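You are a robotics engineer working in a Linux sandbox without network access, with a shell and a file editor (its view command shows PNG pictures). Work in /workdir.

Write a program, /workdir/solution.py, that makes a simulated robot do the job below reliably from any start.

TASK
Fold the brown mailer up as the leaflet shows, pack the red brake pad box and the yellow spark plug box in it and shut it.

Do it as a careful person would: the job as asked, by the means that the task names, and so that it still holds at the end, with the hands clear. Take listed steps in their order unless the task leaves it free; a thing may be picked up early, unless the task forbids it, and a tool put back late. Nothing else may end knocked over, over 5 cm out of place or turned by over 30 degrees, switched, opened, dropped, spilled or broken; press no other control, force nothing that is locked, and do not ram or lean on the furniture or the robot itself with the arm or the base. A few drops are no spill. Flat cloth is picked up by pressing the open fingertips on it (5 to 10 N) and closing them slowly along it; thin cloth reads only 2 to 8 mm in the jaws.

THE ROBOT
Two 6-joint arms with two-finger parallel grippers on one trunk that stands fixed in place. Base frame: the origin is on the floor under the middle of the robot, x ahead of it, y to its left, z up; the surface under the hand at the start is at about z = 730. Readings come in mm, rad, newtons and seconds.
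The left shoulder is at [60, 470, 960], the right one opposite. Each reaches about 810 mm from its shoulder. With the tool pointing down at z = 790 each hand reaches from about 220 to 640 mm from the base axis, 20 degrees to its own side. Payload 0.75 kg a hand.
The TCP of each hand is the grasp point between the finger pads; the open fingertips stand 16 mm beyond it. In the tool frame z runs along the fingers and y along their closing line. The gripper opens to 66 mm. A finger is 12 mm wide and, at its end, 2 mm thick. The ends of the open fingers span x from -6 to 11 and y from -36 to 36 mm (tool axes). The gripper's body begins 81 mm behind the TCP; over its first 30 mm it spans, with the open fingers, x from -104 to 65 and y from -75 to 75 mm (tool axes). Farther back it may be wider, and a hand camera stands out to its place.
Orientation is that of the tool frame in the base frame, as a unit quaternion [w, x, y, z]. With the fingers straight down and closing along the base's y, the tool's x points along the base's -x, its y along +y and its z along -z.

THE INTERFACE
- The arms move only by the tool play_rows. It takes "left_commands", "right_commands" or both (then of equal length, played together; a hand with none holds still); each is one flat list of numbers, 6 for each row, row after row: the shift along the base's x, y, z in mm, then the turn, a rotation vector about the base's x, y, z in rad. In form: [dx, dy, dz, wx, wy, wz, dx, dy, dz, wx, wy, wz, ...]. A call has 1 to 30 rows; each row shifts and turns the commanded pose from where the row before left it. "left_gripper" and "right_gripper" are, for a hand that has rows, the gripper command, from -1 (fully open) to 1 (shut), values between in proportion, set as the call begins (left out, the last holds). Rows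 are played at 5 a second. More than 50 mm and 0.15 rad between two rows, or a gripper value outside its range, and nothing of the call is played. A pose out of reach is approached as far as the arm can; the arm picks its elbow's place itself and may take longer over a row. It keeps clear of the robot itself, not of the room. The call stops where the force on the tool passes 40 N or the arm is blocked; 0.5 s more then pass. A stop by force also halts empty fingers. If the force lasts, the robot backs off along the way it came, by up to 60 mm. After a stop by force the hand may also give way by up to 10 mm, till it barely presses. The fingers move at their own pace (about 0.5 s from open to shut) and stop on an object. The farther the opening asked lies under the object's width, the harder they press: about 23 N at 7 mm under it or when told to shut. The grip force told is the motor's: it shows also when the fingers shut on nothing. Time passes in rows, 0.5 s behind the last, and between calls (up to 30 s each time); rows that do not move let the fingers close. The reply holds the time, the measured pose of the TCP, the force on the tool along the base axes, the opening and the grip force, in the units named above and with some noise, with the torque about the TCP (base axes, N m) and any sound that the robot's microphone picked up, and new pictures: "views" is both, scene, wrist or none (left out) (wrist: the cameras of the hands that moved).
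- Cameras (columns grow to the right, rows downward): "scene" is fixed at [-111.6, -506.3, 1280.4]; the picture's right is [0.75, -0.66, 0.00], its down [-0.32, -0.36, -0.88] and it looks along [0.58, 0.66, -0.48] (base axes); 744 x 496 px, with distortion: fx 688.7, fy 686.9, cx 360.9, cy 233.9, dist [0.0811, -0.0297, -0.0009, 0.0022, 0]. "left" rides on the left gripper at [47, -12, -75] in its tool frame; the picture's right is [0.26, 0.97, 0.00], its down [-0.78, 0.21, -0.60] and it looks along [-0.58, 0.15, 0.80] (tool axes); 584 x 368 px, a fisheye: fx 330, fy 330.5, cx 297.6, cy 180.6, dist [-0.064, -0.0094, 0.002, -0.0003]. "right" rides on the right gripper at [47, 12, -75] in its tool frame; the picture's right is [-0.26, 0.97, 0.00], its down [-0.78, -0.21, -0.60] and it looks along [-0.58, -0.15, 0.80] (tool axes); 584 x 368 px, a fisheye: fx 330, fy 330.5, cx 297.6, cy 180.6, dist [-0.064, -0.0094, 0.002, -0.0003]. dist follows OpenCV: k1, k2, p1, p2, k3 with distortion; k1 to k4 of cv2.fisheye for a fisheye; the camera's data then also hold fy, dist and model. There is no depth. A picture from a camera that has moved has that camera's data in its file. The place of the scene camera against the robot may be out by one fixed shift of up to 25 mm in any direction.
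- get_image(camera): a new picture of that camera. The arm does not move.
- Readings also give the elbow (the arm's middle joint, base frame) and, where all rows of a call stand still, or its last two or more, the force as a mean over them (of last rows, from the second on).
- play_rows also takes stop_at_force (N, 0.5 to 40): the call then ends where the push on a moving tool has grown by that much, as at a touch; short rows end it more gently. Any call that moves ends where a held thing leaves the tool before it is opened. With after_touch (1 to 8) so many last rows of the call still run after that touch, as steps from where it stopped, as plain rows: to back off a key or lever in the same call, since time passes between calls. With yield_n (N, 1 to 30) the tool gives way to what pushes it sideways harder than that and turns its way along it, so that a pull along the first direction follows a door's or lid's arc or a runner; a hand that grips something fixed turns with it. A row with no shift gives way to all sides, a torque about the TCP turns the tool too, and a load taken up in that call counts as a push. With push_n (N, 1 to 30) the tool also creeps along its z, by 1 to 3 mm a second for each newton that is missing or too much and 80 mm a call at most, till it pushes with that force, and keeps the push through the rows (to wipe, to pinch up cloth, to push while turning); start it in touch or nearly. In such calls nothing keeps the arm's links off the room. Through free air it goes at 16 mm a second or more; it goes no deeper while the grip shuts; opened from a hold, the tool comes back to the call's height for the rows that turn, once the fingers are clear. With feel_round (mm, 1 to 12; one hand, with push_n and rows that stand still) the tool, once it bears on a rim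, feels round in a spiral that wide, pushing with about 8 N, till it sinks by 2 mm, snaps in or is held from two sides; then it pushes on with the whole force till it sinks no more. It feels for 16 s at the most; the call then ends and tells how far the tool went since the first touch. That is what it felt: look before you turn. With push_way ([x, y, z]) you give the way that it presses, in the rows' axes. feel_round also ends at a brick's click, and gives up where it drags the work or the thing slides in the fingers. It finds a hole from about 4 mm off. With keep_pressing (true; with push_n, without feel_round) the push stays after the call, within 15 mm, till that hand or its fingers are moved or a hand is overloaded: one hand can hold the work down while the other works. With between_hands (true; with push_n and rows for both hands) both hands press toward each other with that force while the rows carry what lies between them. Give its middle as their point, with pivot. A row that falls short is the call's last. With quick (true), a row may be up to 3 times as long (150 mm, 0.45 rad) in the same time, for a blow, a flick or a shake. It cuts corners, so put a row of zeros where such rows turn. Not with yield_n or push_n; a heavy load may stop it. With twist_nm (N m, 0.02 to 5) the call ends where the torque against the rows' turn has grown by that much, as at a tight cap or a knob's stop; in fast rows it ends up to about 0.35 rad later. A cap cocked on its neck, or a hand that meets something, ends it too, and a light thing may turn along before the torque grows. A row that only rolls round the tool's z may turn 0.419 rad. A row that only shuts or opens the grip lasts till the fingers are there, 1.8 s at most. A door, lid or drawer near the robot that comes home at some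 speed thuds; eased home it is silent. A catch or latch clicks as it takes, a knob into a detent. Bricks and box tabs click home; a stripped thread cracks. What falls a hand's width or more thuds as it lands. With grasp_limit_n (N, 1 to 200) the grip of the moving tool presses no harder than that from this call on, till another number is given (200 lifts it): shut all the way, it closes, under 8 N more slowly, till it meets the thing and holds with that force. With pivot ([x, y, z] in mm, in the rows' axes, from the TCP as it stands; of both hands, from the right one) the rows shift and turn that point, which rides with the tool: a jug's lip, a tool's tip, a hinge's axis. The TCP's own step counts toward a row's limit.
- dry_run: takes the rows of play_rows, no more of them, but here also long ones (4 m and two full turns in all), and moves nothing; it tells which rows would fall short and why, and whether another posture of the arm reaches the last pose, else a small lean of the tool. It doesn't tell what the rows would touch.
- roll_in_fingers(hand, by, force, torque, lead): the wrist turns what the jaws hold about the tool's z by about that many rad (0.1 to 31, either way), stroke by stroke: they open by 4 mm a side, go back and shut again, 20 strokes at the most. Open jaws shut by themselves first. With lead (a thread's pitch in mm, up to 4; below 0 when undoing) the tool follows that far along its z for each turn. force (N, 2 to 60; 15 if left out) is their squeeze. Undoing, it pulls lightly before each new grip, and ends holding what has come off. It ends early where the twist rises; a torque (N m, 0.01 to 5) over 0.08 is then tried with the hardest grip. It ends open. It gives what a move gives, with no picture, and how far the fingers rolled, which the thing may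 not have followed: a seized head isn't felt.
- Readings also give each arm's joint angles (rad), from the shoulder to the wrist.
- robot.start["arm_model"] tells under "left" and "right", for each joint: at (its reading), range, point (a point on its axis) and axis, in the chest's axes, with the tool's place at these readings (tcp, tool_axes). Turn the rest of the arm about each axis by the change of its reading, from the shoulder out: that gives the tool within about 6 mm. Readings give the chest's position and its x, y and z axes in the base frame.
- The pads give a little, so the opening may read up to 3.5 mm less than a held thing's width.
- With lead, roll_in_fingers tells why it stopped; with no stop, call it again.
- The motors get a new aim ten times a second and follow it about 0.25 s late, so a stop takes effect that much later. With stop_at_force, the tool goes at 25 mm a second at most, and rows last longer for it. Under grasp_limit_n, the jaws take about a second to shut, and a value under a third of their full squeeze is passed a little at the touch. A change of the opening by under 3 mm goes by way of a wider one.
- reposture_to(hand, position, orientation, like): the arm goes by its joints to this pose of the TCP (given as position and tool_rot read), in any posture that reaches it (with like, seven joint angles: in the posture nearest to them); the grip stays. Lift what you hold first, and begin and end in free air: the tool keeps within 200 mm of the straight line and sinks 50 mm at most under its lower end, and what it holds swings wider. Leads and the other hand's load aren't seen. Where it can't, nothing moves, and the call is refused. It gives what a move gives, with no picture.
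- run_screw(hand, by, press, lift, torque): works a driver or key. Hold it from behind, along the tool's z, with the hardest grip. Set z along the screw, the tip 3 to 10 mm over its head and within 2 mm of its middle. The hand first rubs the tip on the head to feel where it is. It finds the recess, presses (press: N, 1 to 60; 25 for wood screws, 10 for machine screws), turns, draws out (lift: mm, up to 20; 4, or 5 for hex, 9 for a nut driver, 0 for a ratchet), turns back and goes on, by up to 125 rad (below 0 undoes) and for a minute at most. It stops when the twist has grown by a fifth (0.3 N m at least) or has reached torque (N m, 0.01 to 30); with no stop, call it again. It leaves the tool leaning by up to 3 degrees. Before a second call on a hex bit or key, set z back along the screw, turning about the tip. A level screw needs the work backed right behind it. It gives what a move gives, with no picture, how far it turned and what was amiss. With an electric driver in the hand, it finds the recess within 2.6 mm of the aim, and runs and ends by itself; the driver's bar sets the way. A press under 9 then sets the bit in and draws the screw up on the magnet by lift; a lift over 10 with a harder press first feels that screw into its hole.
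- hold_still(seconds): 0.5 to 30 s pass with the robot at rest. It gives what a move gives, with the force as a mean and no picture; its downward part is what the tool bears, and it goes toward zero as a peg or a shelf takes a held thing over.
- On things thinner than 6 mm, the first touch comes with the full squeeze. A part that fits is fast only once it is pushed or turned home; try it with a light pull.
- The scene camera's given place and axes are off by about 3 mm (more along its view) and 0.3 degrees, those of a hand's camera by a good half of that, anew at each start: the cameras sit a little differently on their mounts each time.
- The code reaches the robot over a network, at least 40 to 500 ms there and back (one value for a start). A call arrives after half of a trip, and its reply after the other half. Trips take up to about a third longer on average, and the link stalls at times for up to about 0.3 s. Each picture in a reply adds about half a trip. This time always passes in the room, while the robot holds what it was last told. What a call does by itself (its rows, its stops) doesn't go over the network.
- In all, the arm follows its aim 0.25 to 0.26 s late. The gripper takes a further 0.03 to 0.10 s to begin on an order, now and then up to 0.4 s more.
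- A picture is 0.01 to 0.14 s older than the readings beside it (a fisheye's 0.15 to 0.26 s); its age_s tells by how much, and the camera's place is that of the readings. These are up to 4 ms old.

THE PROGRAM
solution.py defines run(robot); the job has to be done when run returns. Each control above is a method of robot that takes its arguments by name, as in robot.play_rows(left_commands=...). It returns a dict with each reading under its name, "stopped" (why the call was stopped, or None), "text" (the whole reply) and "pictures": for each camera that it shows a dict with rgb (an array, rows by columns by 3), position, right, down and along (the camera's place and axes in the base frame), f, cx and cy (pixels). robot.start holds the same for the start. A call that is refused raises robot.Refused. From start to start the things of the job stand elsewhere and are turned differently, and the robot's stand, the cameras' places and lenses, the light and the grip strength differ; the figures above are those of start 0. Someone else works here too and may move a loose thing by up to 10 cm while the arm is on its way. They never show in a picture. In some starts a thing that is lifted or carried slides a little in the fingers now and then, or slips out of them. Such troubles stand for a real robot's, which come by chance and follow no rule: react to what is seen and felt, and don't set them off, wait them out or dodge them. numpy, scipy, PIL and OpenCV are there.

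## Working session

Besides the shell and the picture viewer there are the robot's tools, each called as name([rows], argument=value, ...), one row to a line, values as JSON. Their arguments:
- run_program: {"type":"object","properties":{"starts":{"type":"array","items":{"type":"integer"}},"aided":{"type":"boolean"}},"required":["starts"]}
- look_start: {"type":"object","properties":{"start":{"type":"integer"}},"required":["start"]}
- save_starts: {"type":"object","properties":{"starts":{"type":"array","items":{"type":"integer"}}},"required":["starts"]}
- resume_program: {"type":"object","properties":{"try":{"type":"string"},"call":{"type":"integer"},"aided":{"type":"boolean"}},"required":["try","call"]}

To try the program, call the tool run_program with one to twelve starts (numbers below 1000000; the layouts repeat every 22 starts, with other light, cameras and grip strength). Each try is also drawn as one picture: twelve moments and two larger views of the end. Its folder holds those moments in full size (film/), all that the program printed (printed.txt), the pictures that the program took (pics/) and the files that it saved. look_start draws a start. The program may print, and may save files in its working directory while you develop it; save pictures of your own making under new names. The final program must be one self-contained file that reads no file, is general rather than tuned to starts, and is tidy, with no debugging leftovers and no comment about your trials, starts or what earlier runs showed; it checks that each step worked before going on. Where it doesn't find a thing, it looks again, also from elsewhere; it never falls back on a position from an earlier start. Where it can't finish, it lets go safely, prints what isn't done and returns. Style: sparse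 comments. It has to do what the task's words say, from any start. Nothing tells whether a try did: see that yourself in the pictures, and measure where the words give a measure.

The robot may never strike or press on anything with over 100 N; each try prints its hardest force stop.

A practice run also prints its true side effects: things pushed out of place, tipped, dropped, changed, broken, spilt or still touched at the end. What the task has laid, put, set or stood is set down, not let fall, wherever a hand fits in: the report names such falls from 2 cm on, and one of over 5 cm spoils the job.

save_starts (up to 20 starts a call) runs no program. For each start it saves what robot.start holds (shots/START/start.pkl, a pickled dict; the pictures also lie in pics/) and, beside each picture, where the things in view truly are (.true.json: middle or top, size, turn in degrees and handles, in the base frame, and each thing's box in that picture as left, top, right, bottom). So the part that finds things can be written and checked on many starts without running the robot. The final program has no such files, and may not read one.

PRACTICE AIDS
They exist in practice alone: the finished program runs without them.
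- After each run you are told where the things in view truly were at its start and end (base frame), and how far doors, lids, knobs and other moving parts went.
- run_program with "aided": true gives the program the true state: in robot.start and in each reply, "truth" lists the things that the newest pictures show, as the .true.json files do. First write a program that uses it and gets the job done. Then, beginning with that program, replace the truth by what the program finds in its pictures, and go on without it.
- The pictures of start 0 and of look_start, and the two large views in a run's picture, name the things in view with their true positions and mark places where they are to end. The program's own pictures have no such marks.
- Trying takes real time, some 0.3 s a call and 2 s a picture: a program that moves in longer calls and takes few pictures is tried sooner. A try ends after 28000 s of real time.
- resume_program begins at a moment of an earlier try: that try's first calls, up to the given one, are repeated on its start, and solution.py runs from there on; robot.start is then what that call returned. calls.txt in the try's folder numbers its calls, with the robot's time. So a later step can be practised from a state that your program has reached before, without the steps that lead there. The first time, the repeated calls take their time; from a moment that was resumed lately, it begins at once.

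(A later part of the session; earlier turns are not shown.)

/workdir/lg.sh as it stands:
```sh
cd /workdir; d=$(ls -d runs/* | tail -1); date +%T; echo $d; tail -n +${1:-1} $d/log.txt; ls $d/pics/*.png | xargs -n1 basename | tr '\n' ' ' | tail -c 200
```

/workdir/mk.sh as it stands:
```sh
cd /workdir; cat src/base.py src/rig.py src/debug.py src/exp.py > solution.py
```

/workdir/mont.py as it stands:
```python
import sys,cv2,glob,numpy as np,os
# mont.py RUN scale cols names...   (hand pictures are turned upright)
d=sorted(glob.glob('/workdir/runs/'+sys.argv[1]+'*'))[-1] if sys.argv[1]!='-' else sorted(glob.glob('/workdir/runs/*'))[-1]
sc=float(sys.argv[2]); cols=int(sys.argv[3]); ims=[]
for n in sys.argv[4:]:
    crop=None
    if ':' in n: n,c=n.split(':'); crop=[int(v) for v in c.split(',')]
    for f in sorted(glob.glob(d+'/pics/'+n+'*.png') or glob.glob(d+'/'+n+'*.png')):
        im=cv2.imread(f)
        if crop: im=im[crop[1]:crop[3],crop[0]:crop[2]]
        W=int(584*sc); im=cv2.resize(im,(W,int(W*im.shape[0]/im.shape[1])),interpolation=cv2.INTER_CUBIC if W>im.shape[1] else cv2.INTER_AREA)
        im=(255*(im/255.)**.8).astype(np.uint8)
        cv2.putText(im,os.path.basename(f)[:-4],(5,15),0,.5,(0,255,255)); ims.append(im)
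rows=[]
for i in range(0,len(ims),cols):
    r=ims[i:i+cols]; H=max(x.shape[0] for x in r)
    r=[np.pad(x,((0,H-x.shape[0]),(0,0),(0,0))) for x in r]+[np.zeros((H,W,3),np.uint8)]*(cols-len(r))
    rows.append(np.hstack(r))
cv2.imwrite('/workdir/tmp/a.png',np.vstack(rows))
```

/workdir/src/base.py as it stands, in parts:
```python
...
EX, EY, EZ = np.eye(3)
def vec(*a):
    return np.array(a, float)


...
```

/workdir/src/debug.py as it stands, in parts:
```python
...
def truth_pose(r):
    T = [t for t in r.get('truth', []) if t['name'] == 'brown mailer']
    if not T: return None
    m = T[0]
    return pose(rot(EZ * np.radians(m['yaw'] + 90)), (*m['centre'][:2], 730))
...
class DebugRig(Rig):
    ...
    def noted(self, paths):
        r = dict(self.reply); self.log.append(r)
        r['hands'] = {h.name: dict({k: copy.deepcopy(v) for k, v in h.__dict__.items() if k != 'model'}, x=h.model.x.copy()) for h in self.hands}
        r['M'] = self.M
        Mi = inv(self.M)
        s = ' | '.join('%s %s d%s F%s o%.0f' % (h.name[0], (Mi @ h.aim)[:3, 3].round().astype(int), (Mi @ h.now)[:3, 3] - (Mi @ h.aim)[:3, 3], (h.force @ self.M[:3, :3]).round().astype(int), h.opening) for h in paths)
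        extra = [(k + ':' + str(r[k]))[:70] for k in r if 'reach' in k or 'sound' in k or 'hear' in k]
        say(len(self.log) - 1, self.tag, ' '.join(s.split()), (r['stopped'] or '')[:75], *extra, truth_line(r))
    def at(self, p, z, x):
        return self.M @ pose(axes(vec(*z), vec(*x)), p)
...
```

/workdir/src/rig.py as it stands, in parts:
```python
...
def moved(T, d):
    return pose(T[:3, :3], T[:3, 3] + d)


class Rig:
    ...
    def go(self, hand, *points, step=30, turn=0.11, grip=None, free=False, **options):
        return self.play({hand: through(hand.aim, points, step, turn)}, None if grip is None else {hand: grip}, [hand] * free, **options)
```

run_program(starts=[4], aided=true)

```text
start 4: the program ran to its end; ended at 24 s after 12 calls; force stops 0; side effects: none; picture: runs/012_start4/film.png
truly, at the start (base frame, mm): brown mailer middle [306.0, 24.0, 731.0], turned -98.0 degrees; red brake pad box middle [545.0, -137.0, 741.0], turned 14.0 degrees; brown mailer inside top [310.0, 24.0, 733.0], turned -98.0 degrees; yellow spark plug box middle [524.0, -251.0, 741.0], turned 76.0 degrees; round orange lens middle [405.0, -300.0, 754.0], turned -90.0 degrees; round orange lens middle [305.0, -300.0, 754.0], turned -90.0 degrees; chrome reflector bowl middle [370.0, -385.0, 741.0], turned -90.0 degrees; blue jet kit box middle [324.0, -230.0, 739.0], turned -90.0 degrees; large white bulb middle [280.0, -417.0, 757.0], turned -90.0 degrees; brown mailer left outer wall middle [324.0, 146.0, 731.0], turned to -0.0 degrees (shut 90.0, open 0.0); brown mailer left back ear middle [400.0, 124.0, 731.0], turned to 0.0 degrees (shut 90.0, open 0.0); brown mailer back wall middle [386.0, 13.0, 731.0], turned to -0.0 degrees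 (shut 90.0, open 0.0); black lamp housing middle [485.0, -435.0, 744.0], turned -90.0 degrees; brown mailer left wall top middle [328.0, 178.0, 731.0], turned to -0.0 degrees (shut 90.0, open 0.0); red reflector button middle [360.0, -457.0, 737.0], turned -90.0 degrees; brown mailer left front ear middle [244.0, 147.0, 731.0], turned to -0.0 degrees (shut 90.0, open 0.0)
truly, at the end (base frame, mm): brown mailer middle [305.0, 23.0, 732.0], turned -99.0 degrees; red brake pad box middle [545.0, -137.0, 741.0], turned 14.0 degrees; brown mailer inside top [309.0, 23.0, 733.0], turned -99.0 degrees; yellow spark plug box middle [524.0, -251.0, 741.0], turned 76.0 degrees; brown mailer left back ear middle [401.0, 122.0, 732.0], turned to 1.4 degrees (shut 90.0, open 0.0); brown mailer left outer wall middle [324.0, 144.0, 732.0], turned to 0.2 degrees (shut 90.0, open 0.0); brown mailer left wall top middle [329.0, 176.0, 732.0], turned to -0.0 degrees (shut 90.0, open 0.0); brown mailer left lid wing middle [479.0, 100.0, 732.0], turned to 0.1 degrees (shut 90.0, open 0.0); brown mailer left inner wall middle [334.0, 207.0, 732.0], turned to -0.0 degrees (shut 90.0, open 0.0); brown mailer back wall middle [384.0, 11.0, 731.0], turned to 0.0 degrees (shut 90.0, open 0.0); brown mailer lid middle [462.0, -2.0, 732.0], turned to 0.1 degrees (shut 90.0, open 0.0); brown mailer left front ear middle [244.0, 147.0, 732.0], turned to 0.0 degrees (shut 90.0, open 0.0); brown mailer front wall middle [225.0, 36.0, 732.0], turned to -0.0 degrees (shut 90.0, open 0.0); brown mailer tuck flap middle [536.0, -14.0, 732.0], turned to -0.0 degrees (shut 90.0, open 0.0); round orange lens middle [405.0, -300.0, 754.0], turned -90.0 degrees; brown mailer right back ear middle [365.0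, -100.0, 732.0], turned to 0.0 degrees (shut 90.0, open 0.0)
truly, parts that move: brown mailer left outer wall turns from 90 (shut) to 0 (open) degrees: -0 at the start, -0 to 0.2 on the way, 0.2 at the end; brown mailer left back ear turns from 90 (shut) to 0 (open) degrees: 0 at the start, 0 to 13.3 on the way, 1.4 at the end; brown mailer back wall turns from 90 (shut) to 0 (open) degrees: -0 at the start, -0 to -0 on the way, 0 at the end; brown mailer left wall top turns from 90 (shut) to 0 (open) degrees: -0 at the start, -0 to -0 on the way, -0 at the end; brown mailer left front ear turns from 90 (shut) to 0 (open) degrees: -0 at the start, -0 to -0 on the way, 0 at the end; brown mailer left lid wing turns from 90 (shut) to 0 (open) degrees: 0 at the start, 0 to 0.1 on the way, 0.1 at the end; brown mailer left inner wall turns from 90 (shut) to 0 (open) degrees: -0 at the start, -0 to -0 on the way, -0 at the end; brown mailer lid turns from 90 (shut) to 0 (open) degrees: -0 at the start, -0 to 0.1 on the way, 0.1 at the end
```

```bash
cd /workdir && sh lg.sh
```

```text
16:33:43
runs/012_start4
1  l [ 75 111 43] d[ 3.1 -1.7 1.6] F[ 1 -1 4] o60  M306,24,731 -98 t0
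2  l [ 75 111 11] d[-1.6 -0.5 -0.1] F[ 2 -2 3] o60  M306,24,731 -98 t0
3  l [ 75 111 -2] d[-0.3 -0.5 4.4] F[-13 10 16] o60  M306,24,731 -98 t0
4  l [ 75 111 -2] d[2.3 0.2 4.2] F[-11 7 14] o48  M306,23,732 -99 t0
5  l [ 75 111 1] d[ 3.2 -0.5 4.2] F[-9 8 10] o48  M306,23,732 -100 t0 lbe=6
6  l [ 75 111 4] d[ 2.9 -0.5 4.3] F[-8 8 7] o48  M306,23,732 -100 t0 lbe=13
7  l [ 75 109 8] d[ 2.8 -0.9 4.5] F[-8 9 5] o48  M306,23,732 -100 t0 lbe=1
8  l [ 75 108 12] d[ 2.7 -0.8 4.6] F[-8 9 7] o47  M306,23,732 -100 t0 lbe=1
9  l [ 75 104 17] d[0.4 1.3 3.8] F[-2 2 5] o47  M305,24,732 -99 t0 lbe=1
10 rel l [ 75 108 21] d[0.6 0.4 3.7] F[ 12 -14 0] o60  M305,23,732 -99 t0 lbe=1
11 rel l [ 75 117 0] d[1.2 0.4 3.4] F[ 8 -8 -1] o60  M305,23,732 -99 t0 lbe=1
12 rel l [ 75 117 44] d[-2.2 4.1 -5. ] F[-1 0 -6] o60  M305,23,732 -99 t0 lbe=1
000_left.png 000_right.png 000_scene.png 005_left.png 005_scene.png 007_left.png 007_scene.png 010_left.png 010_scene.png 012_left.png 012_scene.png 
```

```bash
cd /workdir && python3 mont.py - 1.3 2 005_left 007_left 005_scene 007_scene; python3 -c "
import pickle
L=pickle.load(open('runs/012_start4/log.pkl','rb'))
for r in L[3:10]: print(r['left_opening'],r['left_gripper_force'],r['left_wrist_torque'])"
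```

```text
60.5 2.0 [0.53, 0.15, 0.17]
48.5 3.5 [0.24, -0.08, 0.03]
48.3 1.7 [-0.49, 0.01, -0.03]
48.1 1.5 [-0.44, -0.03, -0.06]
47.6 0.0 [-0.39, -0.05, -0.04]
47.4 0.0 [-0.38, -0.06, -0.05]
47.4 0.0 [-0.09, 0.09, -0.01]
```

View /workdir/tmp/a.png

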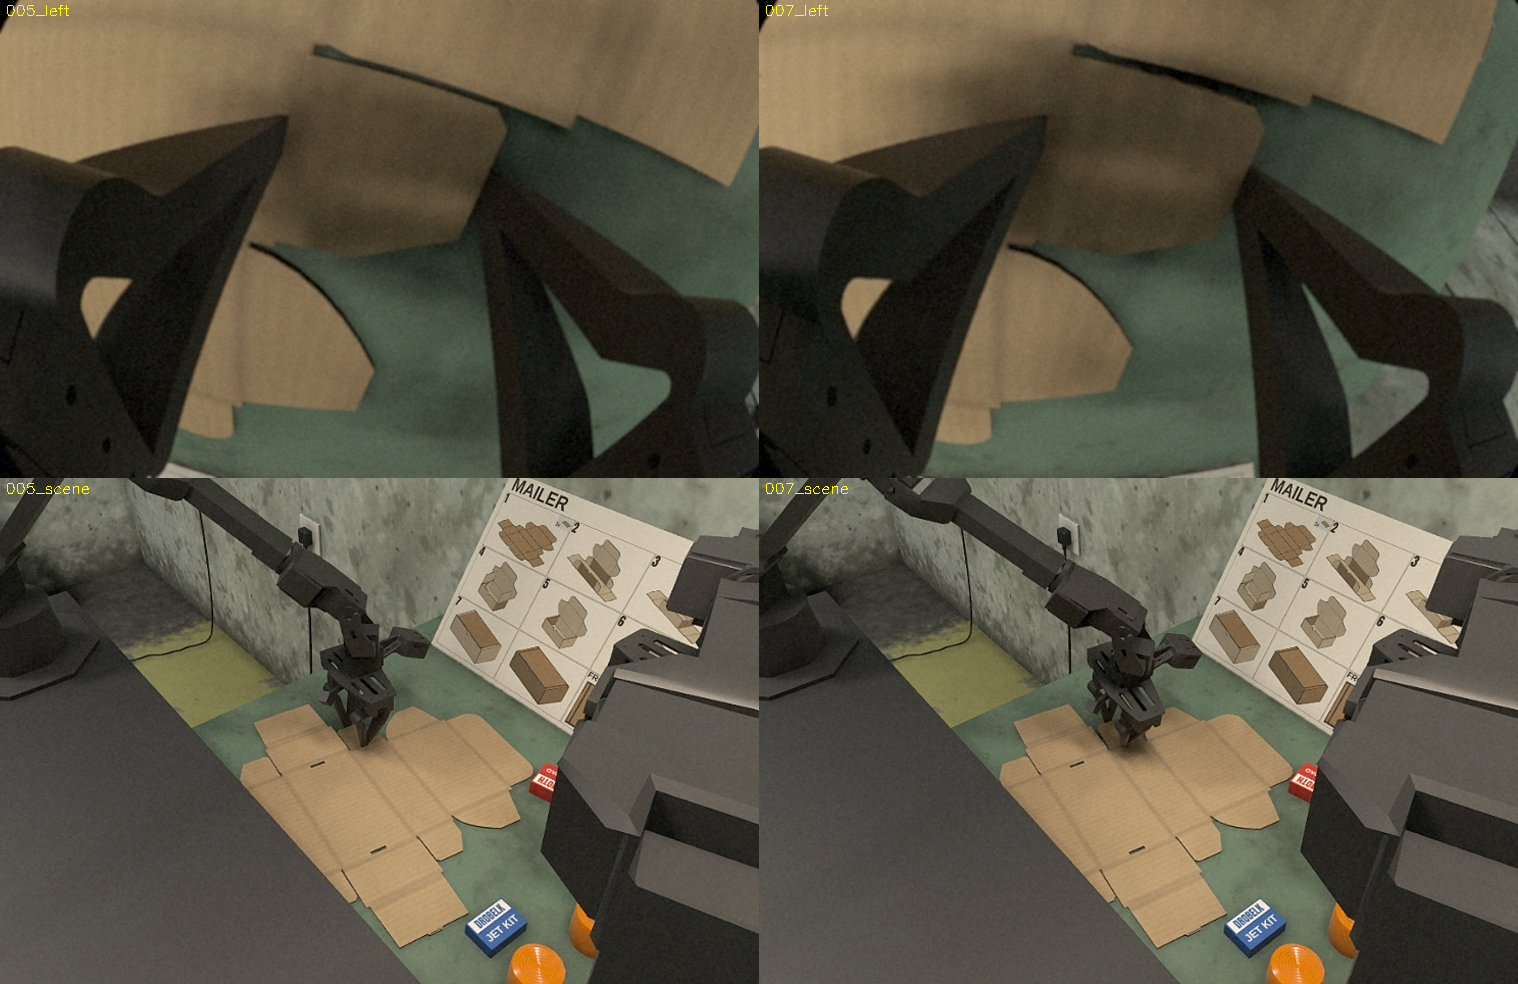

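```bash
cd /workdir && sed -i "s/o%.0f' % (h.name\[0\]/o%.1f g%.0f' % (h.name[0]/; s/astype(int), h.opening) for h in paths/astype(int), h.opening, r[h.name + '_gripper_force']) for h in paths/" src/debug.py && cat > src/exp.py <<'EOF'
START, STATE = 4, None
def G(o): return 1 - o / 33
def job(rig):
    L, R = rig.hands
    H, d, X = vec(75, 90, 0), vec(0, 1, 0), (-1, 0, 0)
    def P(t, o, dz, inset=5):
        t = np.radians(t); e = d * np.cos(t) + EZ * np.sin(t)
        return rig.at(H - d * inset + EZ * (4.5 + dz) + e * (o / 2 + 1), d * np.sin(t) - EZ * np.cos(t), X)
    o = 52
    rig.go(L, P(-3, o, 40), grip=G(62), free=True)
    rig.go(L, P(-3, o, 8), step=10, free=True)
    rig.go(L, P(-3, o, -7), step=4, still=2)
    rig.go(L, P(-3, o, -7), grip=G(o), still=3)
    rig.go(L, P(-3, o, -7), grip=1, still=3, grasp_limit_n=3)
    for t in (3, 10, 20, 35, 50):
        rig.go(L, P(t, o, -8), turn=.05, still=1, views='both' if t in (50,) else 'none')
    rig.tag = 'rel'
    rig.go(L, P(50, 62, -8), grip=G(62), still=4, grasp_limit_n=200)
    rig.go(L, P(0, 62, -7), still=4, views='both')
    rig.go(L, P(0, 62, -7), still=10)
    rig.tag = 'second'
    rig.go(L, P(0, 50, -7), grip=G(50), still=3)
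    rig.go(L, P(0, 46, -7), grip=1, still=5, grasp_limit_n=3)
    for t in (15, 30, 45):
        rig.go(L, P(t, L.opening, -8), turn=.05, still=1, views='both' if t in (45,) else 'none')
    rig.tag = 'rel'
    rig.go(L, P(45, 62, -8), grip=G(62), still=4, grasp_limit_n=200)
    rig.go(L, P(0, 62, -7), still=4, views='both')
    rig.go(L, P(0, 62, -7), still=10)
EOF
sh mk.sh
```

```text
(no output)
```

run_program(starts=[4], aided=true)

```text
start 4: the program ran to its end; ended at 45 s after 21 calls; force stops 1, the hardest at 40 N; side effects: none; picture: runs/013_start4/film.png
truly, at the start (base frame, mm): brown mailer middle [306.0, 24.0, 731.0], turned -98.0 degrees; red brake pad box middle [545.0, -137.0, 741.0], turned 14.0 degrees; brown mailer inside top [310.0, 24.0, 733.0], turned -98.0 degrees; yellow spark plug box middle [524.0, -251.0, 741.0], turned 76.0 degrees; round orange lens middle [405.0, -300.0, 754.0], turned -90.0 degrees; round orange lens middle [305.0, -300.0, 754.0], turned -90.0 degrees; chrome reflector bowl middle [370.0, -385.0, 741.0], turned -90.0 degrees; blue jet kit box middle [324.0, -230.0, 739.0], turned -90.0 degrees; large white bulb middle [280.0, -417.0, 757.0], turned -90.0 degrees; brown mailer left outer wall middle [324.0, 146.0, 731.0], turned to -0.0 degrees (shut 90.0, open 0.0); brown mailer left back ear middle [400.0, 124.0, 731.0], turned to 0.0 degrees (shut 90.0, open 0.0); brown mailer back wall middle [386.0, 13.0, 731.0], turned to -0.0 degrees (shut 90.0, open 0.0); black lamp housing middle [485.0, -435.0, 744.0], turned -90.0 degrees; brown mailer left wall top middle [328.0, 178.0, 731.0], turned to -0.0 degrees (shut 90.0, open 0.0); red reflector button middle [360.0, -457.0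, 737.0], turned -90.0 degrees; brown mailer left front ear middle [244.0, 147.0, 731.0], turned to -0.0 degrees (shut 90.0, open 0.0)
truly, at the end (base frame, mm): brown mailer middle [307.0, 9.0, 732.0], turned -99.0 degrees; red brake pad box middle [546.0, -140.0, 741.0], turned 13.0 degrees; brown mailer inside top [311.0, 8.0, 733.0], turned -99.0 degrees; yellow spark plug box middle [524.0, -251.0, 741.0], turned 76.0 degrees; brown mailer left back ear middle [403.0, 107.0, 732.0], turned to 1.3 degrees (shut 90.0, open 0.0); brown mailer left outer wall middle [327.0, 130.0, 732.0], turned to 0.1 degrees (shut 90.0, open 0.0); brown mailer left wall top middle [332.0, 162.0, 732.0], turned to 0.0 degrees (shut 90.0, open 0.0); brown mailer left lid wing middle [481.0, 85.0, 732.0], turned to 0.1 degrees (shut 90.0, open 0.0); brown mailer left inner wall middle [337.0, 193.0, 732.0], turned to -0.0 degrees (shut 90.0, open 0.0); brown mailer back wall middle [387.0, -4.0, 731.0], turned to 0.0 degrees (shut 90.0, open 0.0); brown mailer left front ear middle [247.0, 132.0, 732.0], turned to 0.0 degrees (shut 90.0, open 0.0); brown mailer lid middle [465.0, -17.0, 732.0], turned to 0.1 degrees (shut 90.0, open 0.0); brown mailer front wall middle [228.0, 22.0, 732.0], turned to -0.0 degrees (shut 90.0, open 0.0); brown mailer tuck flap middle [539.0, -29.0, 732.0], turned to -0.0 degrees (shut 90.0, open 0.0); round orange lens middle [405.0, -300.0, 754.0], turned -90.0 degrees; brown mailer right back ear middle [367.0, -115.0, 732.0], turned to 0.0 degrees (shut 90.0, open 0.0)
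truly, parts that move: brown mailer left outer wall turns from 90 (shut) to 0 (open) degrees: -0 at the start, -0 to 0.1 on the way, 0.1 at the end; brown mailer left back ear turns from 90 (shut) to 0 (open) degrees: 0 at the start, 0 to 1.3 on the way, 1.3 at the end; brown mailer back wall turns from 90 (shut) to 0 (open) degrees: -0 at the start, -0 to -0 on the way, 0 at the end; brown mailer left wall top turns from 90 (shut) to 0 (open) degrees: -0 at the start, -0 to -0 on the way, 0 at the end; brown mailer left front ear turns from 90 (shut) to 0 (open) degrees: -0 at the start, -0 to -0 on the way, 0 at the end; brown mailer left lid wing turns from 90 (shut) to 0 (open) degrees: 0 at the start, 0 to 0.1 on the way, 0.1 at the end; brown mailer left inner wall turns from 90 (shut) to 0 (open) degrees: -0 at the start, -0 to -0 on the way, -0 at the end; brown mailer lid turns from 90 (shut) to 0 (open) degrees: -0 at the start, -0 to 0.1 on the way, 0.1 at the end
```

```bash
cd /workdir && sh lg.sh
```

```text
16:36:14
runs/013_start4
1  l [ 75 112 43] d[ 2.9 -1.6 1.4] F[ 1 -1 4] o62.1 g0  M306,24,731 -98 t0
2  l [ 75 112 11] d[-1.1 -0.7 0.1] F[ 2 -2 3] o62.1 g0  M306,24,731 -98 t0
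3  l [ 75 112 -4] d[ 0.2 -0. 6.7] F[-12 9 19] o62.6 g2  M306,24,731 -98 t0
4  l [ 75 113 3] d[0. 0. 0.] F[-4 3 0] o55.4 g0 stopped in row 1 (left hand): the force on the tool passed its limit at 40  M307,25,732 -98 t0
5  l [ 75 112 -4] d[ 4.2 -2.2 6.6] F[ 7 -4 0] o40.2 g2  M306,18,732 -99 t0
6  l [ 75 112 -2] d[ 5.3 -3.1 12.5] F[-9 7 2] o20.5 g0  M305,14,731 -99 t0 lbe=1
7  l [ 75 112 1] d[ 5.8 -3.2 12. ] F[-8 7 3] o0.0 g1  M305,14,731 -99 t0 lbe=1
8  l [ 75 110 6] d[ 5.5 -4.4 13. ] F[-8 10 3] o0.0 g1  M305,14,731 -99 t0 lbe=1
9  l [ 75 107 12] d[ 4.7 -5.1 13.7] F[-12 13 3] o0.0 g1  M305,14,731 -99 t0 lbe=1
10  l [ 75 102 17] d[ 2.9 -0.4 12.2] F[-3 3 1] o0.0 g0  M305,14,731 -99 t0 lbe=1
11 rel l [ 75 106 21] d[ 3.7 1. 11.2] F[ 3 -4 -5] o62.1 g0  M305,14,731 -99 t0 lbe=1
12 rel l [ 75 117 -2] d[ 4.7 0.9 10.9] F[10 -8 -6] o62.1 g0  M305,14,731 -99 t0 lbe=1
13 rel l [ 75 117 -2] d[ 4.5 1.1 11.1] F[10 -7 -5] o62.1 g0  M305,14,731 -99 t0 lbe=1
14 second l [ 75 111 -2] d[ 4.2 -0.3 13.9] F[-8 6 3] o50.1 g0  M305,14,731 -99 t0 lbe=1
15 second l [ 75 109 -2] d[ 3.9 -1.8 13.5] F[-6 4 3] o25.1 g0  M305,14,731 -99 t0 lbe=1
16 second l [75 98 0] d[ 4.2 0.4 13.4] F[-9 8 2] o0.0 g18  M305,14,731 -99 t0 lbe=1
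17 second l [75 86 -3] d[ 3.1 0. 13.9] F[-10 12 3] o0.0 g18  M305,14,731 -99 t0 lbe=1
18 second l [75 86 -3] d[ 1.8 0.1 13.9] F[-12 17 4] o0.0 g18  M305,14,731 -99 t0 lbe=1
19 rel l [ 75 108 19] d[1.6 2.1 8.7] F[ 13 -16 -6] o62.3 g0  M307,9,732 -99 t0 lbe=1
20 rel l [ 75 117 -2] d[ 4.4 2.1 10. ] F[10 -7 -7] o62.3 g0  M307,9,732 -99 t0 lbe=1
21 rel l [ 75 117 -2] d[ 4.3 2.1 10.5] F[ 8 -6 -5] o62.3 g0  M307,9,732 -99 t0 lbe=1
000_left.png 000_right.png 000_scene.png 012_left.png 012_scene.png 014_left.png 014_scene.png 021_left.png 021_scene.png 023_left.png 023_scene.png 
```

```bash
cd /workdir && sed -i "s/rig.go(L, P(-3, o, -7), step=4, still=2)/rig.go(L, P(-3, o, -5), step=4, still=2)/; s/rig.go(L, P(-3, o, -7), grip=G(o), still=3)/rig.go(L, P(-3, o, -5), grip=G(o), still=3, grasp_limit_n=7.5)/; s/P(-3, o, -7), grip=1/P(-2, o, -6), grip=1/; s/, -8)/, -7)/g; s/grip=G(50), still=3)/grip=G(50), still=3, grasp_limit_n=7.5)/; s/62, -7)/62, -5)/g" src/exp.py && sh mk.sh
```

```text
(no output)
```

run_program(starts=[4], aided=true)

```text
start 4: the program ran to its end; ended at 47 s after 21 calls; force stops 0; side effects: none; picture: runs/014_start4/film.png
truly, at the start (base frame, mm): brown mailer middle [306.0, 24.0, 731.0], turned -98.0 degrees; red brake pad box middle [545.0, -137.0, 741.0], turned 14.0 degrees; brown mailer inside top [310.0, 24.0, 733.0], turned -98.0 degrees; yellow spark plug box middle [524.0, -251.0, 741.0], turned 76.0 degrees; round orange lens middle [405.0, -300.0, 754.0], turned -90.0 degrees; round orange lens middle [305.0, -300.0, 754.0], turned -90.0 degrees; chrome reflector bowl middle [370.0, -385.0, 741.0], turned -90.0 degrees; blue jet kit box middle [324.0, -230.0, 739.0], turned -90.0 degrees; large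 white bulb middle [280.0, -417.0, 757.0], turned -90.0 degrees; brown mailer left outer wall middle [324.0, 146.0, 731.0], turned to -0.0 degrees (shut 90.0, open 0.0); brown mailer left back ear middle [400.0, 124.0, 731.0], turned to 0.0 degrees (shut 90.0, open 0.0); brown mailer back wall middle [386.0, 13.0, 731.0], turned to -0.0 degrees (shut 90.0, open 0.0); black lamp housing middle [485.0, -435.0, 744.0], turned -90.0 degrees; brown mailer left wall top middle [328.0, 178.0, 731.0], turned to -0.0 degrees (shut 90.0, open 0.0); red reflector button middle [360.0, -457.0, 737.0], turned -90.0 degrees; brown mailer left front ear middle [244.0, 147.0, 731.0], turned to -0.0 degrees (shut 90.0, open 0.0)
truly, at the end (base frame, mm): brown mailer middle [305.0, 20.0, 732.0], turned -98.0 degrees; red brake pad box middle [546.0, -141.0, 741.0], turned 12.0 degrees; brown mailer inside top [309.0, 19.0, 733.0], turned -98.0 degrees; yellow spark plug box middle [524.0, -251.0, 741.0], turned 76.0 degrees; brown mailer left back ear middle [399.0, 120.0, 733.0], turned to 4.2 degrees (shut 90.0, open 0.0); brown mailer left outer wall middle [322.0, 141.0, 732.0], turned to 0.1 degrees (shut 90.0, open 0.0); brown mailer left wall top middle [326.0, 173.0, 732.0], turned to -0.0 degrees (shut 90.0, open 0.0); brown mailer left lid wing middle [477.0, 100.0, 732.0], turned to 0.2 degrees (shut 90.0, open 0.0); brown mailer left inner wall middle [331.0, 204.0, 732.0], turned to -0.0 degrees (shut 90.0, open 0.0); brown mailer back wall middle [385.0, 8.0, 732.0], turned to 0.0 degrees (shut 90.0, open 0.0); brown mailer lid middle [463.0, -2.0, 732.0], turned to 0.0 degrees (shut 90.0, open 0.0); brown mailer left front ear middle [242.0, 142.0, 732.0], turned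 to 0.1 degrees (shut 90.0, open 0.0); brown mailer tuck flap middle [537.0, -13.0, 732.0], turned to 0.0 degrees (shut 90.0, open 0.0); brown mailer front wall middle [225.0, 31.0, 732.0], turned to 0.0 degrees (shut 90.0, open 0.0); round orange lens middle [405.0, -300.0, 754.0], turned -90.0 degrees; brown mailer right back ear middle [367.0, -103.0, 732.0], turned to 0.0 degrees (shut 90.0, open 0.0)
truly, parts that move: brown mailer left outer wall turns from 90 (shut) to 0 (open) degrees: -0 at the start, -0 to 0.1 on the way, 0.1 at the end; brown mailer left back ear turns from 90 (shut) to 0 (open) degrees: 0 at the start, 0 to 13 on the way, 4.2 at the end; brown mailer back wall turns from 90 (shut) to 0 (open) degrees: -0 at the start, -0 to -0 on the way, 0 at the end; brown mailer left wall top turns from 90 (shut) to 0 (open) degrees: -0 at the start, -0 to -0 on the way, -0 at the end; brown mailer left front ear turns from 90 (shut) to 0 (open) degrees: -0 at the start, -0 to 0.1 on the way, 0.1 at the end; brown mailer left lid wing turns from 90 (shut) to 0 (open) degrees: 0 at the start, 0 to 0.2 on the way, 0.2 at the end; brown mailer left inner wall turns from 90 (shut) to 0 (open) degrees: -0 at the start, -0 to -0 on the way, -0 at the end; brown mailer lid turns from 90 (shut) to 0 (open) degrees: -0 at the start, -0 to 0.1 on the way, 0 at the end
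```

```bash
cd /workdir && sh lg.sh
```

```text
16:38:45
runs/014_start4
1  l [ 75 112 43] d[ 2.8 -1.4 1. ] F[ 1 -1 4] o62.1 g0  M306,24,731 -98 t0
2  l [ 75 112 11] d[-1.3 -0.7 -0.3] F[ 2 -2 3] o62.1 g0  M306,24,731 -98 t0
3  l [ 75 112 -2] d[0.3 0.2 4.7] F[-11 8 16] o62.6 g2  M306,24,731 -98 t0
4  l [ 75 112 -2] d[1.6 2.9 4.2] F[-9 6 17] o53.1 g4  M306,25,732 -98 t0
5  l [ 75 112 -2] d[3.7 0.4 5.1] F[-9 8 12] o49.9 g4  M306,25,732 -99 t0
6  l [ 75 112 -1] d[4. 0.1 6. ] F[-10 9 11] o49.9 g4  M307,25,732 -99 t0 lbe=6
7  l [ 75 112 2] d[ 4. -0.2 5.7] F[-7 7 9] o49.7 g3  M307,25,732 -99 t0 lbe=13
8  l [ 75 110 7] d[ 2.5 -1.1 3.8] F[-1 2 4] o32.4 g0  M306,27,732 -99 t0 lbe=5
9  l [ 75 107 13] d[-1.3 -1.1 1.1] F[-12 13 4] o0.0 g1  M306,28,732 -98 t0 lbe=4
10  l [ 75 102 18] d[-4.3 4.4 -0.5] F[ 5 -7 -1] o0.0 g1  M306,28,732 -98 t0 lbe=4
11 rel l [ 75 106 24] d[-1.1 6.6 2.7] F[-2 2 -2] o62.1 g0  M307,26,732 -99 t0 lbe=4
12 rel l [ 75 117 0] d[0.2 4.2 5.7] F[ 7 -5 3] o62.1 g0  M307,26,731 -99 t0 lbe=4
13 rel l [ 75 117 0] d[0.2 4.3 5.8] F[ 6 -5 2] o62.1 g0  M307,26,731 -99 t0 lbe=4
14 second l [ 75 111 -2] d[ 1.3 11.9 6.5] F[-13 12 17] o52.4 g3  M307,26,731 -99 t0 lbe=4
15 second l [ 75 109 -2] d[ 1.3 12.7 6.8] F[-11 11 18] o53.6 g4  M307,26,731 -99 t0 lbe=4
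16 second l [ 75 112 5] d[-0.8 4.6 2.1] F[-7 6 4] o34.7 g0  M305,28,732 -99 t0 lbe=3
17 second l [ 75 101 7] d[-2.3 5.2 1.1] F[-6 7 2] o0.0 g19  M306,31,732 -99 t0 lbe=4
18 second l [75 86 -2] d[0.1 9.3 6.5] F[-11 16 8] o0.0 g18  M308,27,732 -99 t0 lbe=4
19 rel l [ 75 108 22] d[-3.5 5.5 1.9] F[ 12 -15 -2] o62.3 g0  M305,18,732 -98 t0 lbe=2
20 rel l [ 75 117 0] d[-1.6 4.9 6.4] F[ 3 -3 5] o62.6 g1  M305,20,732 -98 t0 lbe=4
21 rel l [ 75 117 0] d[-1.7 4.8 6.5] F[ 3 -3 4] o62.6 g1  M305,20,732 -98 t0 lbe=4
000_left.png 000_right.png 000_scene.png 013_left.png 013_scene.png 015_left.png 015_scene.png 022_left.png 022_scene.png 024_left.png 024_scene.png 
```

```bash
cd /workdir && cat > src/exp.py <<'EOF'
START, STATE = 0, None
def G(o): return 1 - o / 33
def job(rig):
    L, R = rig.hands
    for H, d, X, ts in ((vec(75, 90, 0), vec(0, 1, 0), (-1, 0, 0), (3, 8, 10, 12, 14, 16, 18, 22, 30)), (vec(170, 81.3, 0), vec(0, 1, 0), (-1, 0, 0), (30, 45))):
        def P(t, o, dz, inset=8):
            t = np.radians(t); e = d * np.cos(t) + EZ * np.sin(t)
            return rig.at(H - d * inset + EZ * (4.5 + dz) + e * (o / 2 + 1), d * np.sin(t) - EZ * np.cos(t), X)
        o = 55 if H[0] < 100 else 58
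        rig.go(L, P(-3, o, 40), grip=G(o + 8), free=True, grasp_limit_n=200)
        rig.go(L, P(-3, o, 8), step=10, free=True)
        rig.go(L, P(-3, o, -5), step=4, still=2)
        rig.go(L, P(-3, o, -5), grip=G(o), still=3, grasp_limit_n=7.5)
        rig.go(L, P(-3, o, -6), grip=1, still=1, grasp_limit_n=2, views='wrist')
        for t in ts:
            rig.go(L, P(t, o, -7), turn=.05, views='wrist' if t in (10, 14) else 'none')
            if L.opening < 45: break
        rig.tag = 'rel'
        rig.go(L, moved(L.aim, vec(0, 0, 50)), grip=-1, grasp_limit_n=200, free=True)
EOF
sh mk.sh
```

```text
(no output)
```

run_program(starts=[0], aided=true)

```text
start 0: the program ran to its end; ended at 33 s after 15 calls; force stops 0; side effects: none; picture: runs/015_start0/film.png
truly, at the start (base frame, mm): brown mailer middle [326.0, 69.0, 731.0], turned -91.0 degrees; red brake pad box middle [545.0, -132.0, 741.0], turned -55.0 degrees; brown mailer inside top [330.0, 69.0, 733.0], turned -91.0 degrees; yellow spark plug box middle [529.0, -232.0, 741.0], turned 115.0 degrees; round orange lens middle [405.0, -300.0, 754.0], turned -90.0 degrees; round orange lens middle [305.0, -300.0, 754.0], turned -90.0 degrees; brown mailer left outer wall middle [330.0, 192.0, 731.0], turned to -0.0 degrees (shut 90.0, open 0.0); chrome reflector bowl middle [370.0, -385.0, 741.0], turned -90.0 degrees; brown mailer back wall middle [407.0, 67.0, 731.0], turned to -0.0 degrees (shut 90.0, open 0.0); brown mailer front wall middle [246.0, 71.0, 731.0], turned to 0.0 degrees (shut 90.0, open 0.0); brown mailer left back ear middle [408.0, 180.0, 731.0], turned to 0.0 degrees (shut 90.0, open 0.0); brown mailer left front ear middle [250.0, 184.0, 731.0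], turned to -0.0 degrees (shut 90.0, open 0.0); brown mailer left wall top middle [330.0, 224.0, 731.0], turned to -0.0 degrees (shut 90.0, open 0.0); blue jet kit box middle [342.0, -197.0, 739.0], turned -74.0 degrees; black lamp housing middle [485.0, -435.0, 744.0], turned -90.0 degrees; brown mailer left inner wall middle [331.0, 256.0, 731.0], turned to -0.0 degrees (shut 90.0, open 0.0)
truly, at the end (base frame, mm): brown mailer middle [335.0, 66.0, 732.0], turned -93.0 degrees; red brake pad box middle [545.0, -132.0, 741.0], turned -55.0 degrees; brown mailer inside top [339.0, 66.0, 733.0], turned -93.0 degrees; yellow spark plug box middle [529.0, -232.0, 741.0], turned 115.0 degrees; brown mailer left lid wing middle [500.0, 160.0, 732.0], turned to 0.2 degrees (shut 90.0, open 0.0); brown mailer left back ear middle [420.0, 174.0, 732.0], turned to 0.3 degrees (shut 90.0, open 0.0); brown mailer lid middle [494.0, 57.0, 732.0], turned to 0.1 degrees (shut 90.0, open 0.0); brown mailer tuck flap middle [569.0, 53.0, 732.0], turned to 0.1 degrees (shut 90.0, open 0.0); brown mailer back wall middle [415.0, 62.0, 732.0], turned to -0.1 degrees (shut 90.0, open 0.0); brown mailer left outer wall middle [341.0, 188.0, 732.0], turned to 0.0 degrees (shut 90.0, open 0.0); brown mailer left wall top middle [343.0, 220.0, 732.0], turned to -0.0 degrees (shut 90.0, open 0.0); brown mailer left inner wall middle [344.0, 252.0, 732.0], turned to -0.0 degrees (shut 90.0, open 0.0); brown mailer right lid wing middle [489.0, -46.0, 732.0], turned to 0.1 degrees (shut 90.0, open 0.0); brown mailer right back ear middle [408.0, -51.0, 732.0], turned to 0.0 degrees (shut 90.0, open 0.0); round orange lens middle [405.0, -300.0, 754.0], turned -90.0 degrees; brown mailer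 left front ear middle [262.0, 182.0, 732.0], turned to 0.1 degrees (shut 90.0, open 0.0)
truly, parts that move: brown mailer left outer wall turns from 90 (shut) to 0 (open) degrees: -0 at the start, -0 to 0.1 on the way, 0 at the end; brown mailer back wall turns from 90 (shut) to 0 (open) degrees: -0 at the start, -0.1 to -0 on the way, -0.1 at the end; brown mailer front wall turns from 90 (shut) to 0 (open) degrees: 0 at the start, 0 to 0 on the way, 0 at the end; brown mailer left back ear turns from 90 (shut) to 0 (open) degrees: 0 at the start, 0 to 4.2 on the way, 0.3 at the end; brown mailer left front ear turns from 90 (shut) to 0 (open) degrees: -0 at the start, -0 to 0.1 on the way, 0.1 at the end; brown mailer left wall top turns from 90 (shut) to 0 (open) degrees: -0 at the start, -0 to -0 on the way, -0 at the end; brown mailer left inner wall turns from 90 (shut) to 0 (open) degrees: -0 at the start, -0 to -0 on the way, -0 at the end; brown mailer left lid wing turns from 90 (shut) to 0 (open) degrees: 0 at the start, 0 to 0.2 on the way, 0.2 at the end
```

```bash
cd /workdir && sh lg.sh
```

```text
16:40:56
runs/015_start0
1  l [ 75 110 43] d[ 0.1 -0.7 1.8] F[ 1 -1 3] o63.0 g0  M326,69,731 -91 t0
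2  l [ 75 110 11] d[ 0.3 0.3 -0.9] F[ 2 -1 4] o63.0 g0  M326,69,731 -91 t0
3  l [ 75 110 -2] d[-0.3 0.8 4.4] F[-7 6 18] o64.1 g3  M326,69,731 -91 t0
4  l [ 75 110 -2] d[0.4 3.1 4.1] F[-8 7 21] o59.0 g6  M327,71,732 -91 t0
5  l [ 75 110 -3] d[0.6 2.9 5.2] F[-9 7 21] o59.0 g4  M327,71,732 -91 t0
6  l [ 75 110 -1] d[ 3.8 -1.2 5.9] F[-9 9 12] o55.3 g2  M328,70,732 -92 t0 lbe=4
7  l [ 75 110 1] d[ 3.1 -4.9 5. ] F[-3 3 7] o41.0 g0  M328,73,732 -92 t0
8 rel l [ 75 110 51] d[ 0.8 -1.1 -0.6] F[ 5 -4 -6] o66.1 g0  M330,67,731 -92 t0
9 rel l [170 103 43] d[-1.2 3.1 -0.2] F[-11 8 2] o66.1 g0  M330,67,731 -92 t0
10 rel l [170 103 11] d[ 1.4 -1.2 2.2] F[ 2 -1 4] o66.1 g0  M330,67,731 -92 t0
11 rel l [170 103 -2] d[-1.4 -0.1 4.6] F[-17 12 16] o66.1 g0  M331,67,732 -92 t0
12 rel l [170 103 -2] d[ 0.1 -0.6 4.5] F[-4 2 16] o60.1 g4  M333,69,732 -92 t0
13 rel l [170 103 -3] d[ 1. -0.8 5.9] F[-8 6 13] o56.3 g3  M333,69,732 -92 t0
14 rel l [170 99 12] d[-0.7 0.2 -0.8] F[-14 13 3] o30.1 g0  M333,73,731 -92 t0
15 rel l [170 99 62] d[-3.9 -1.1 0.5] F[ 8 -7 -5] o65.9 g0  M335,66,732 -93 t0
000_left.png 000_right.png 000_scene.png 007_left.png 017_left.png 
```

```bash
cd /workdir
python3 mont.py - 1.3 2 007_left 017_left 007_left:400,80,500,200 007_left:170,50,270,170
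```

```text
(no output)
```

View /workdir/tmp/a.png

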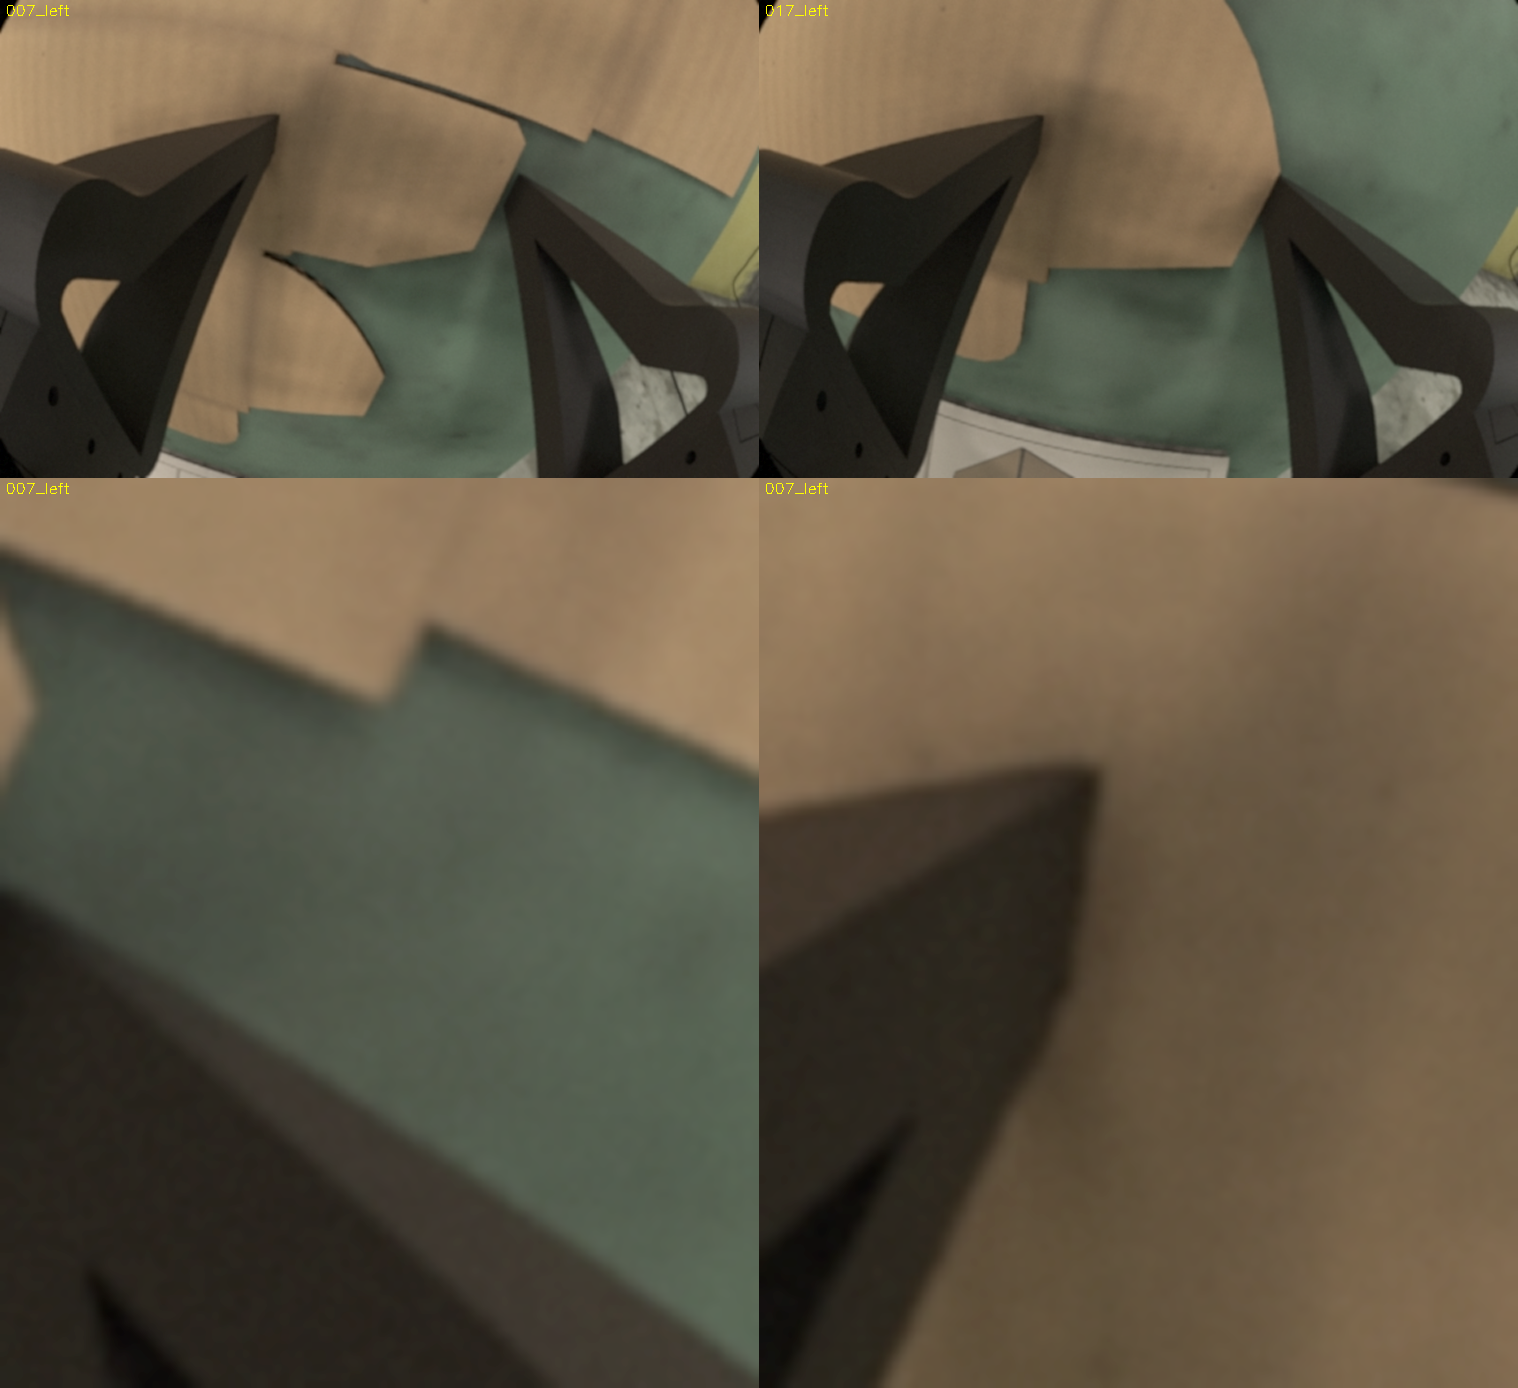

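```bash
cd /workdir && cat > src/exp.py <<'EOF'
START, STATE = 0, None
def G(o): return 1 - o / 33
def job(rig):
    L, R = rig.hands
    for H, d, X, size in ((vec(75, 90, 0), vec(0, 1, 0), (-1, 0, 0), 47), (vec(170, 81.3, 0), vec(0, 1, 0), (-1, 0, 0), 50)):
        rig.M = truth_pose(rig.reply) if truth_pose(rig.reply) is not None else rig.M
        def P(t, o, dz, inset=8):
            t = np.radians(t); e = d * np.cos(t) + EZ * np.sin(t)
            return rig.at(H - d * inset + EZ * (4.5 + dz) + e * (o / 2 + 1), d * np.sin(t) - EZ * np.cos(t), X)
        o = size + 8
        push = dict(push_n=10, push_way=[0, 0, -1])
        rig.go(L, P(-4, o, 40), grip=G(o + 7), free=True, grasp_limit_n=200)
        rig.go(L, P(-4, o, 5), step=10, free=True)
        rig.go(L, P(-4, o, 0), step=4, still=5, **push)
        rig.go(L, P(-4, o, 0), grip=G(o - 2), still=5, grasp_limit_n=7.9, **push)
        rig.go(L, P(-4, o, 0), grip=1, still=1, grasp_limit_n=4, views='wrist', **push)
        for t in (4, 12, 20, 30, 40):
            rig.go(L, P(t, o, 0), turn=.035, **push)
            if L.opening < 42: break
        rig.tag = 'rel'
        rig.go(L, L.aim, grip=-1, still=2, grasp_limit_n=200)
        rig.go(L, moved(L.aim, vec(0, 0, 50)), free=True)
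        rig.tag = ''
EOF
sh mk.sh
```

```text
(no output)
```

run_program(starts=[0], aided=true)

```text
start 0: the program ran to its end; ended at 44 s after 20 calls; force stops 0; side effects: none; picture: runs/016_start0/film.png
truly, at the start (base frame, mm): brown mailer middle [326.0, 69.0, 731.0], turned -91.0 degrees; red brake pad box middle [545.0, -132.0, 741.0], turned -55.0 degrees; brown mailer inside top [330.0, 69.0, 733.0], turned -91.0 degrees; yellow spark plug box middle [529.0, -232.0, 741.0], turned 115.0 degrees; round orange lens middle [405.0, -300.0, 754.0], turned -90.0 degrees; round orange lens middle [305.0, -300.0, 754.0], turned -90.0 degrees; brown mailer left outer wall middle [330.0, 192.0, 731.0], turned to -0.0 degrees (shut 90.0, open 0.0); chrome reflector bowl middle [370.0, -385.0, 741.0], turned -90.0 degrees; brown mailer back wall middle [407.0, 67.0, 731.0], turned to -0.0 degrees (shut 90.0, open 0.0); brown mailer front wall middle [246.0, 71.0, 731.0], turned to 0.0 degrees (shut 90.0, open 0.0); brown mailer left back ear middle [408.0, 180.0, 731.0], turned to 0.0 degrees (shut 90.0, open 0.0); brown mailer left front ear middle [250.0, 184.0, 731.0], turned to -0.0 degrees (shut 90.0, open 0.0); brown mailer left wall top middle [330.0, 224.0, 731.0], turned to -0.0 degrees (shut 90.0, open 0.0); blue jet kit box middle [342.0, -197.0, 739.0], turned -74.0 degrees; black lamp housing middle [485.0, -435.0, 744.0], turned -90.0 degrees; brown mailer left inner wall middle [331.0, 256.0, 731.0], turned to -0.0 degrees (shut 90.0, open 0.0)
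truly, at the end (base frame, mm): brown mailer middle [324.0, 32.0, 732.0], turned -94.0 degrees; red brake pad box middle [545.0, -132.0, 741.0], turned -55.0 degrees; brown mailer inside top [328.0, 31.0, 733.0], turned -94.0 degrees; yellow spark plug box middle [529.0, -232.0, 741.0], turned 115.0 degrees; brown mailer left lid wing middle [491.0, 123.0, 733.0], turned to 3.4 degrees (shut 90.0, open 0.0); brown mailer left back ear middle [411.0, 138.0, 732.0], turned to 0.2 degrees (shut 90.0, open 0.0); brown mailer lid middle [483.0, 20.0, 732.0], turned to 0.0 degrees (shut 90.0, open 0.0); brown mailer tuck flap middle [558.0, 14.0, 732.0], turned to 0.2 degrees (shut 90.0, open 0.0); brown mailer back wall middle [404.0, 26.0, 732.0], turned to -0.0 degrees (shut 90.0, open 0.0); brown mailer left outer wall middle [333.0, 154.0, 732.0], turned to 0.0 degrees (shut 90.0, open 0.0); brown mailer left wall top middle [335.0, 186.0, 732.0], turned to 0.0 degrees (shut 90.0, open 0.0); brown mailer left inner wall middle [338.0, 218.0, 732.0], turned to -0.0 degrees (shut 90.0, open 0.0); brown mailer right lid wing middle [475.0, -83.0, 732.0], turned to 0.0 degrees (shut 90.0, open 0.0); mailer leaflet middle [734.0, 33.0, 863.0], turned -90.0 degrees; round orange lens middle [405.0, -300.0, 754.0], turned -90.0 degrees; brown mailer right back ear middle [394.0, -86.0, 732.0], turned to 0.0 degrees (shut 90.0, open 0.0)
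truly, parts that move: brown mailer left outer wall turns from 90 (shut) to 0 (open) degrees: -0 at the start, -0 to 0.1 on the way, 0 at the end; brown mailer back wall turns from 90 (shut) to 0 (open) degrees: -0 at the start, -0.1 to -0 on the way, -0 at the end; brown mailer front wall turns from 90 (shut) to 0 (open) degrees: 0 at the start, 0 to 0 on the way, 0 at the end; brown mailer left back ear turns from 90 (shut) to 0 (open) degrees: 0 at the start, 0 to 0.2 on the way, 0.2 at the end; brown mailer left front ear turns from 90 (shut) to 0 (open) degrees: -0 at the start, -0 to 0.1 on the way, 0.1 at the end; brown mailer left wall top turns from 90 (shut) to 0 (open) degrees: -0 at the start, -0 to -0 on the way, 0 at the end; brown mailer left inner wall turns from 90 (shut) to 0 (open) degrees: -0 at the start, -0 to -0 on the way, -0 at the end; brown mailer left lid wing turns from 90 (shut) to 0 (open) degrees: 0 at the start, 0 to 18.6 on the way, 3.4 at the end
```

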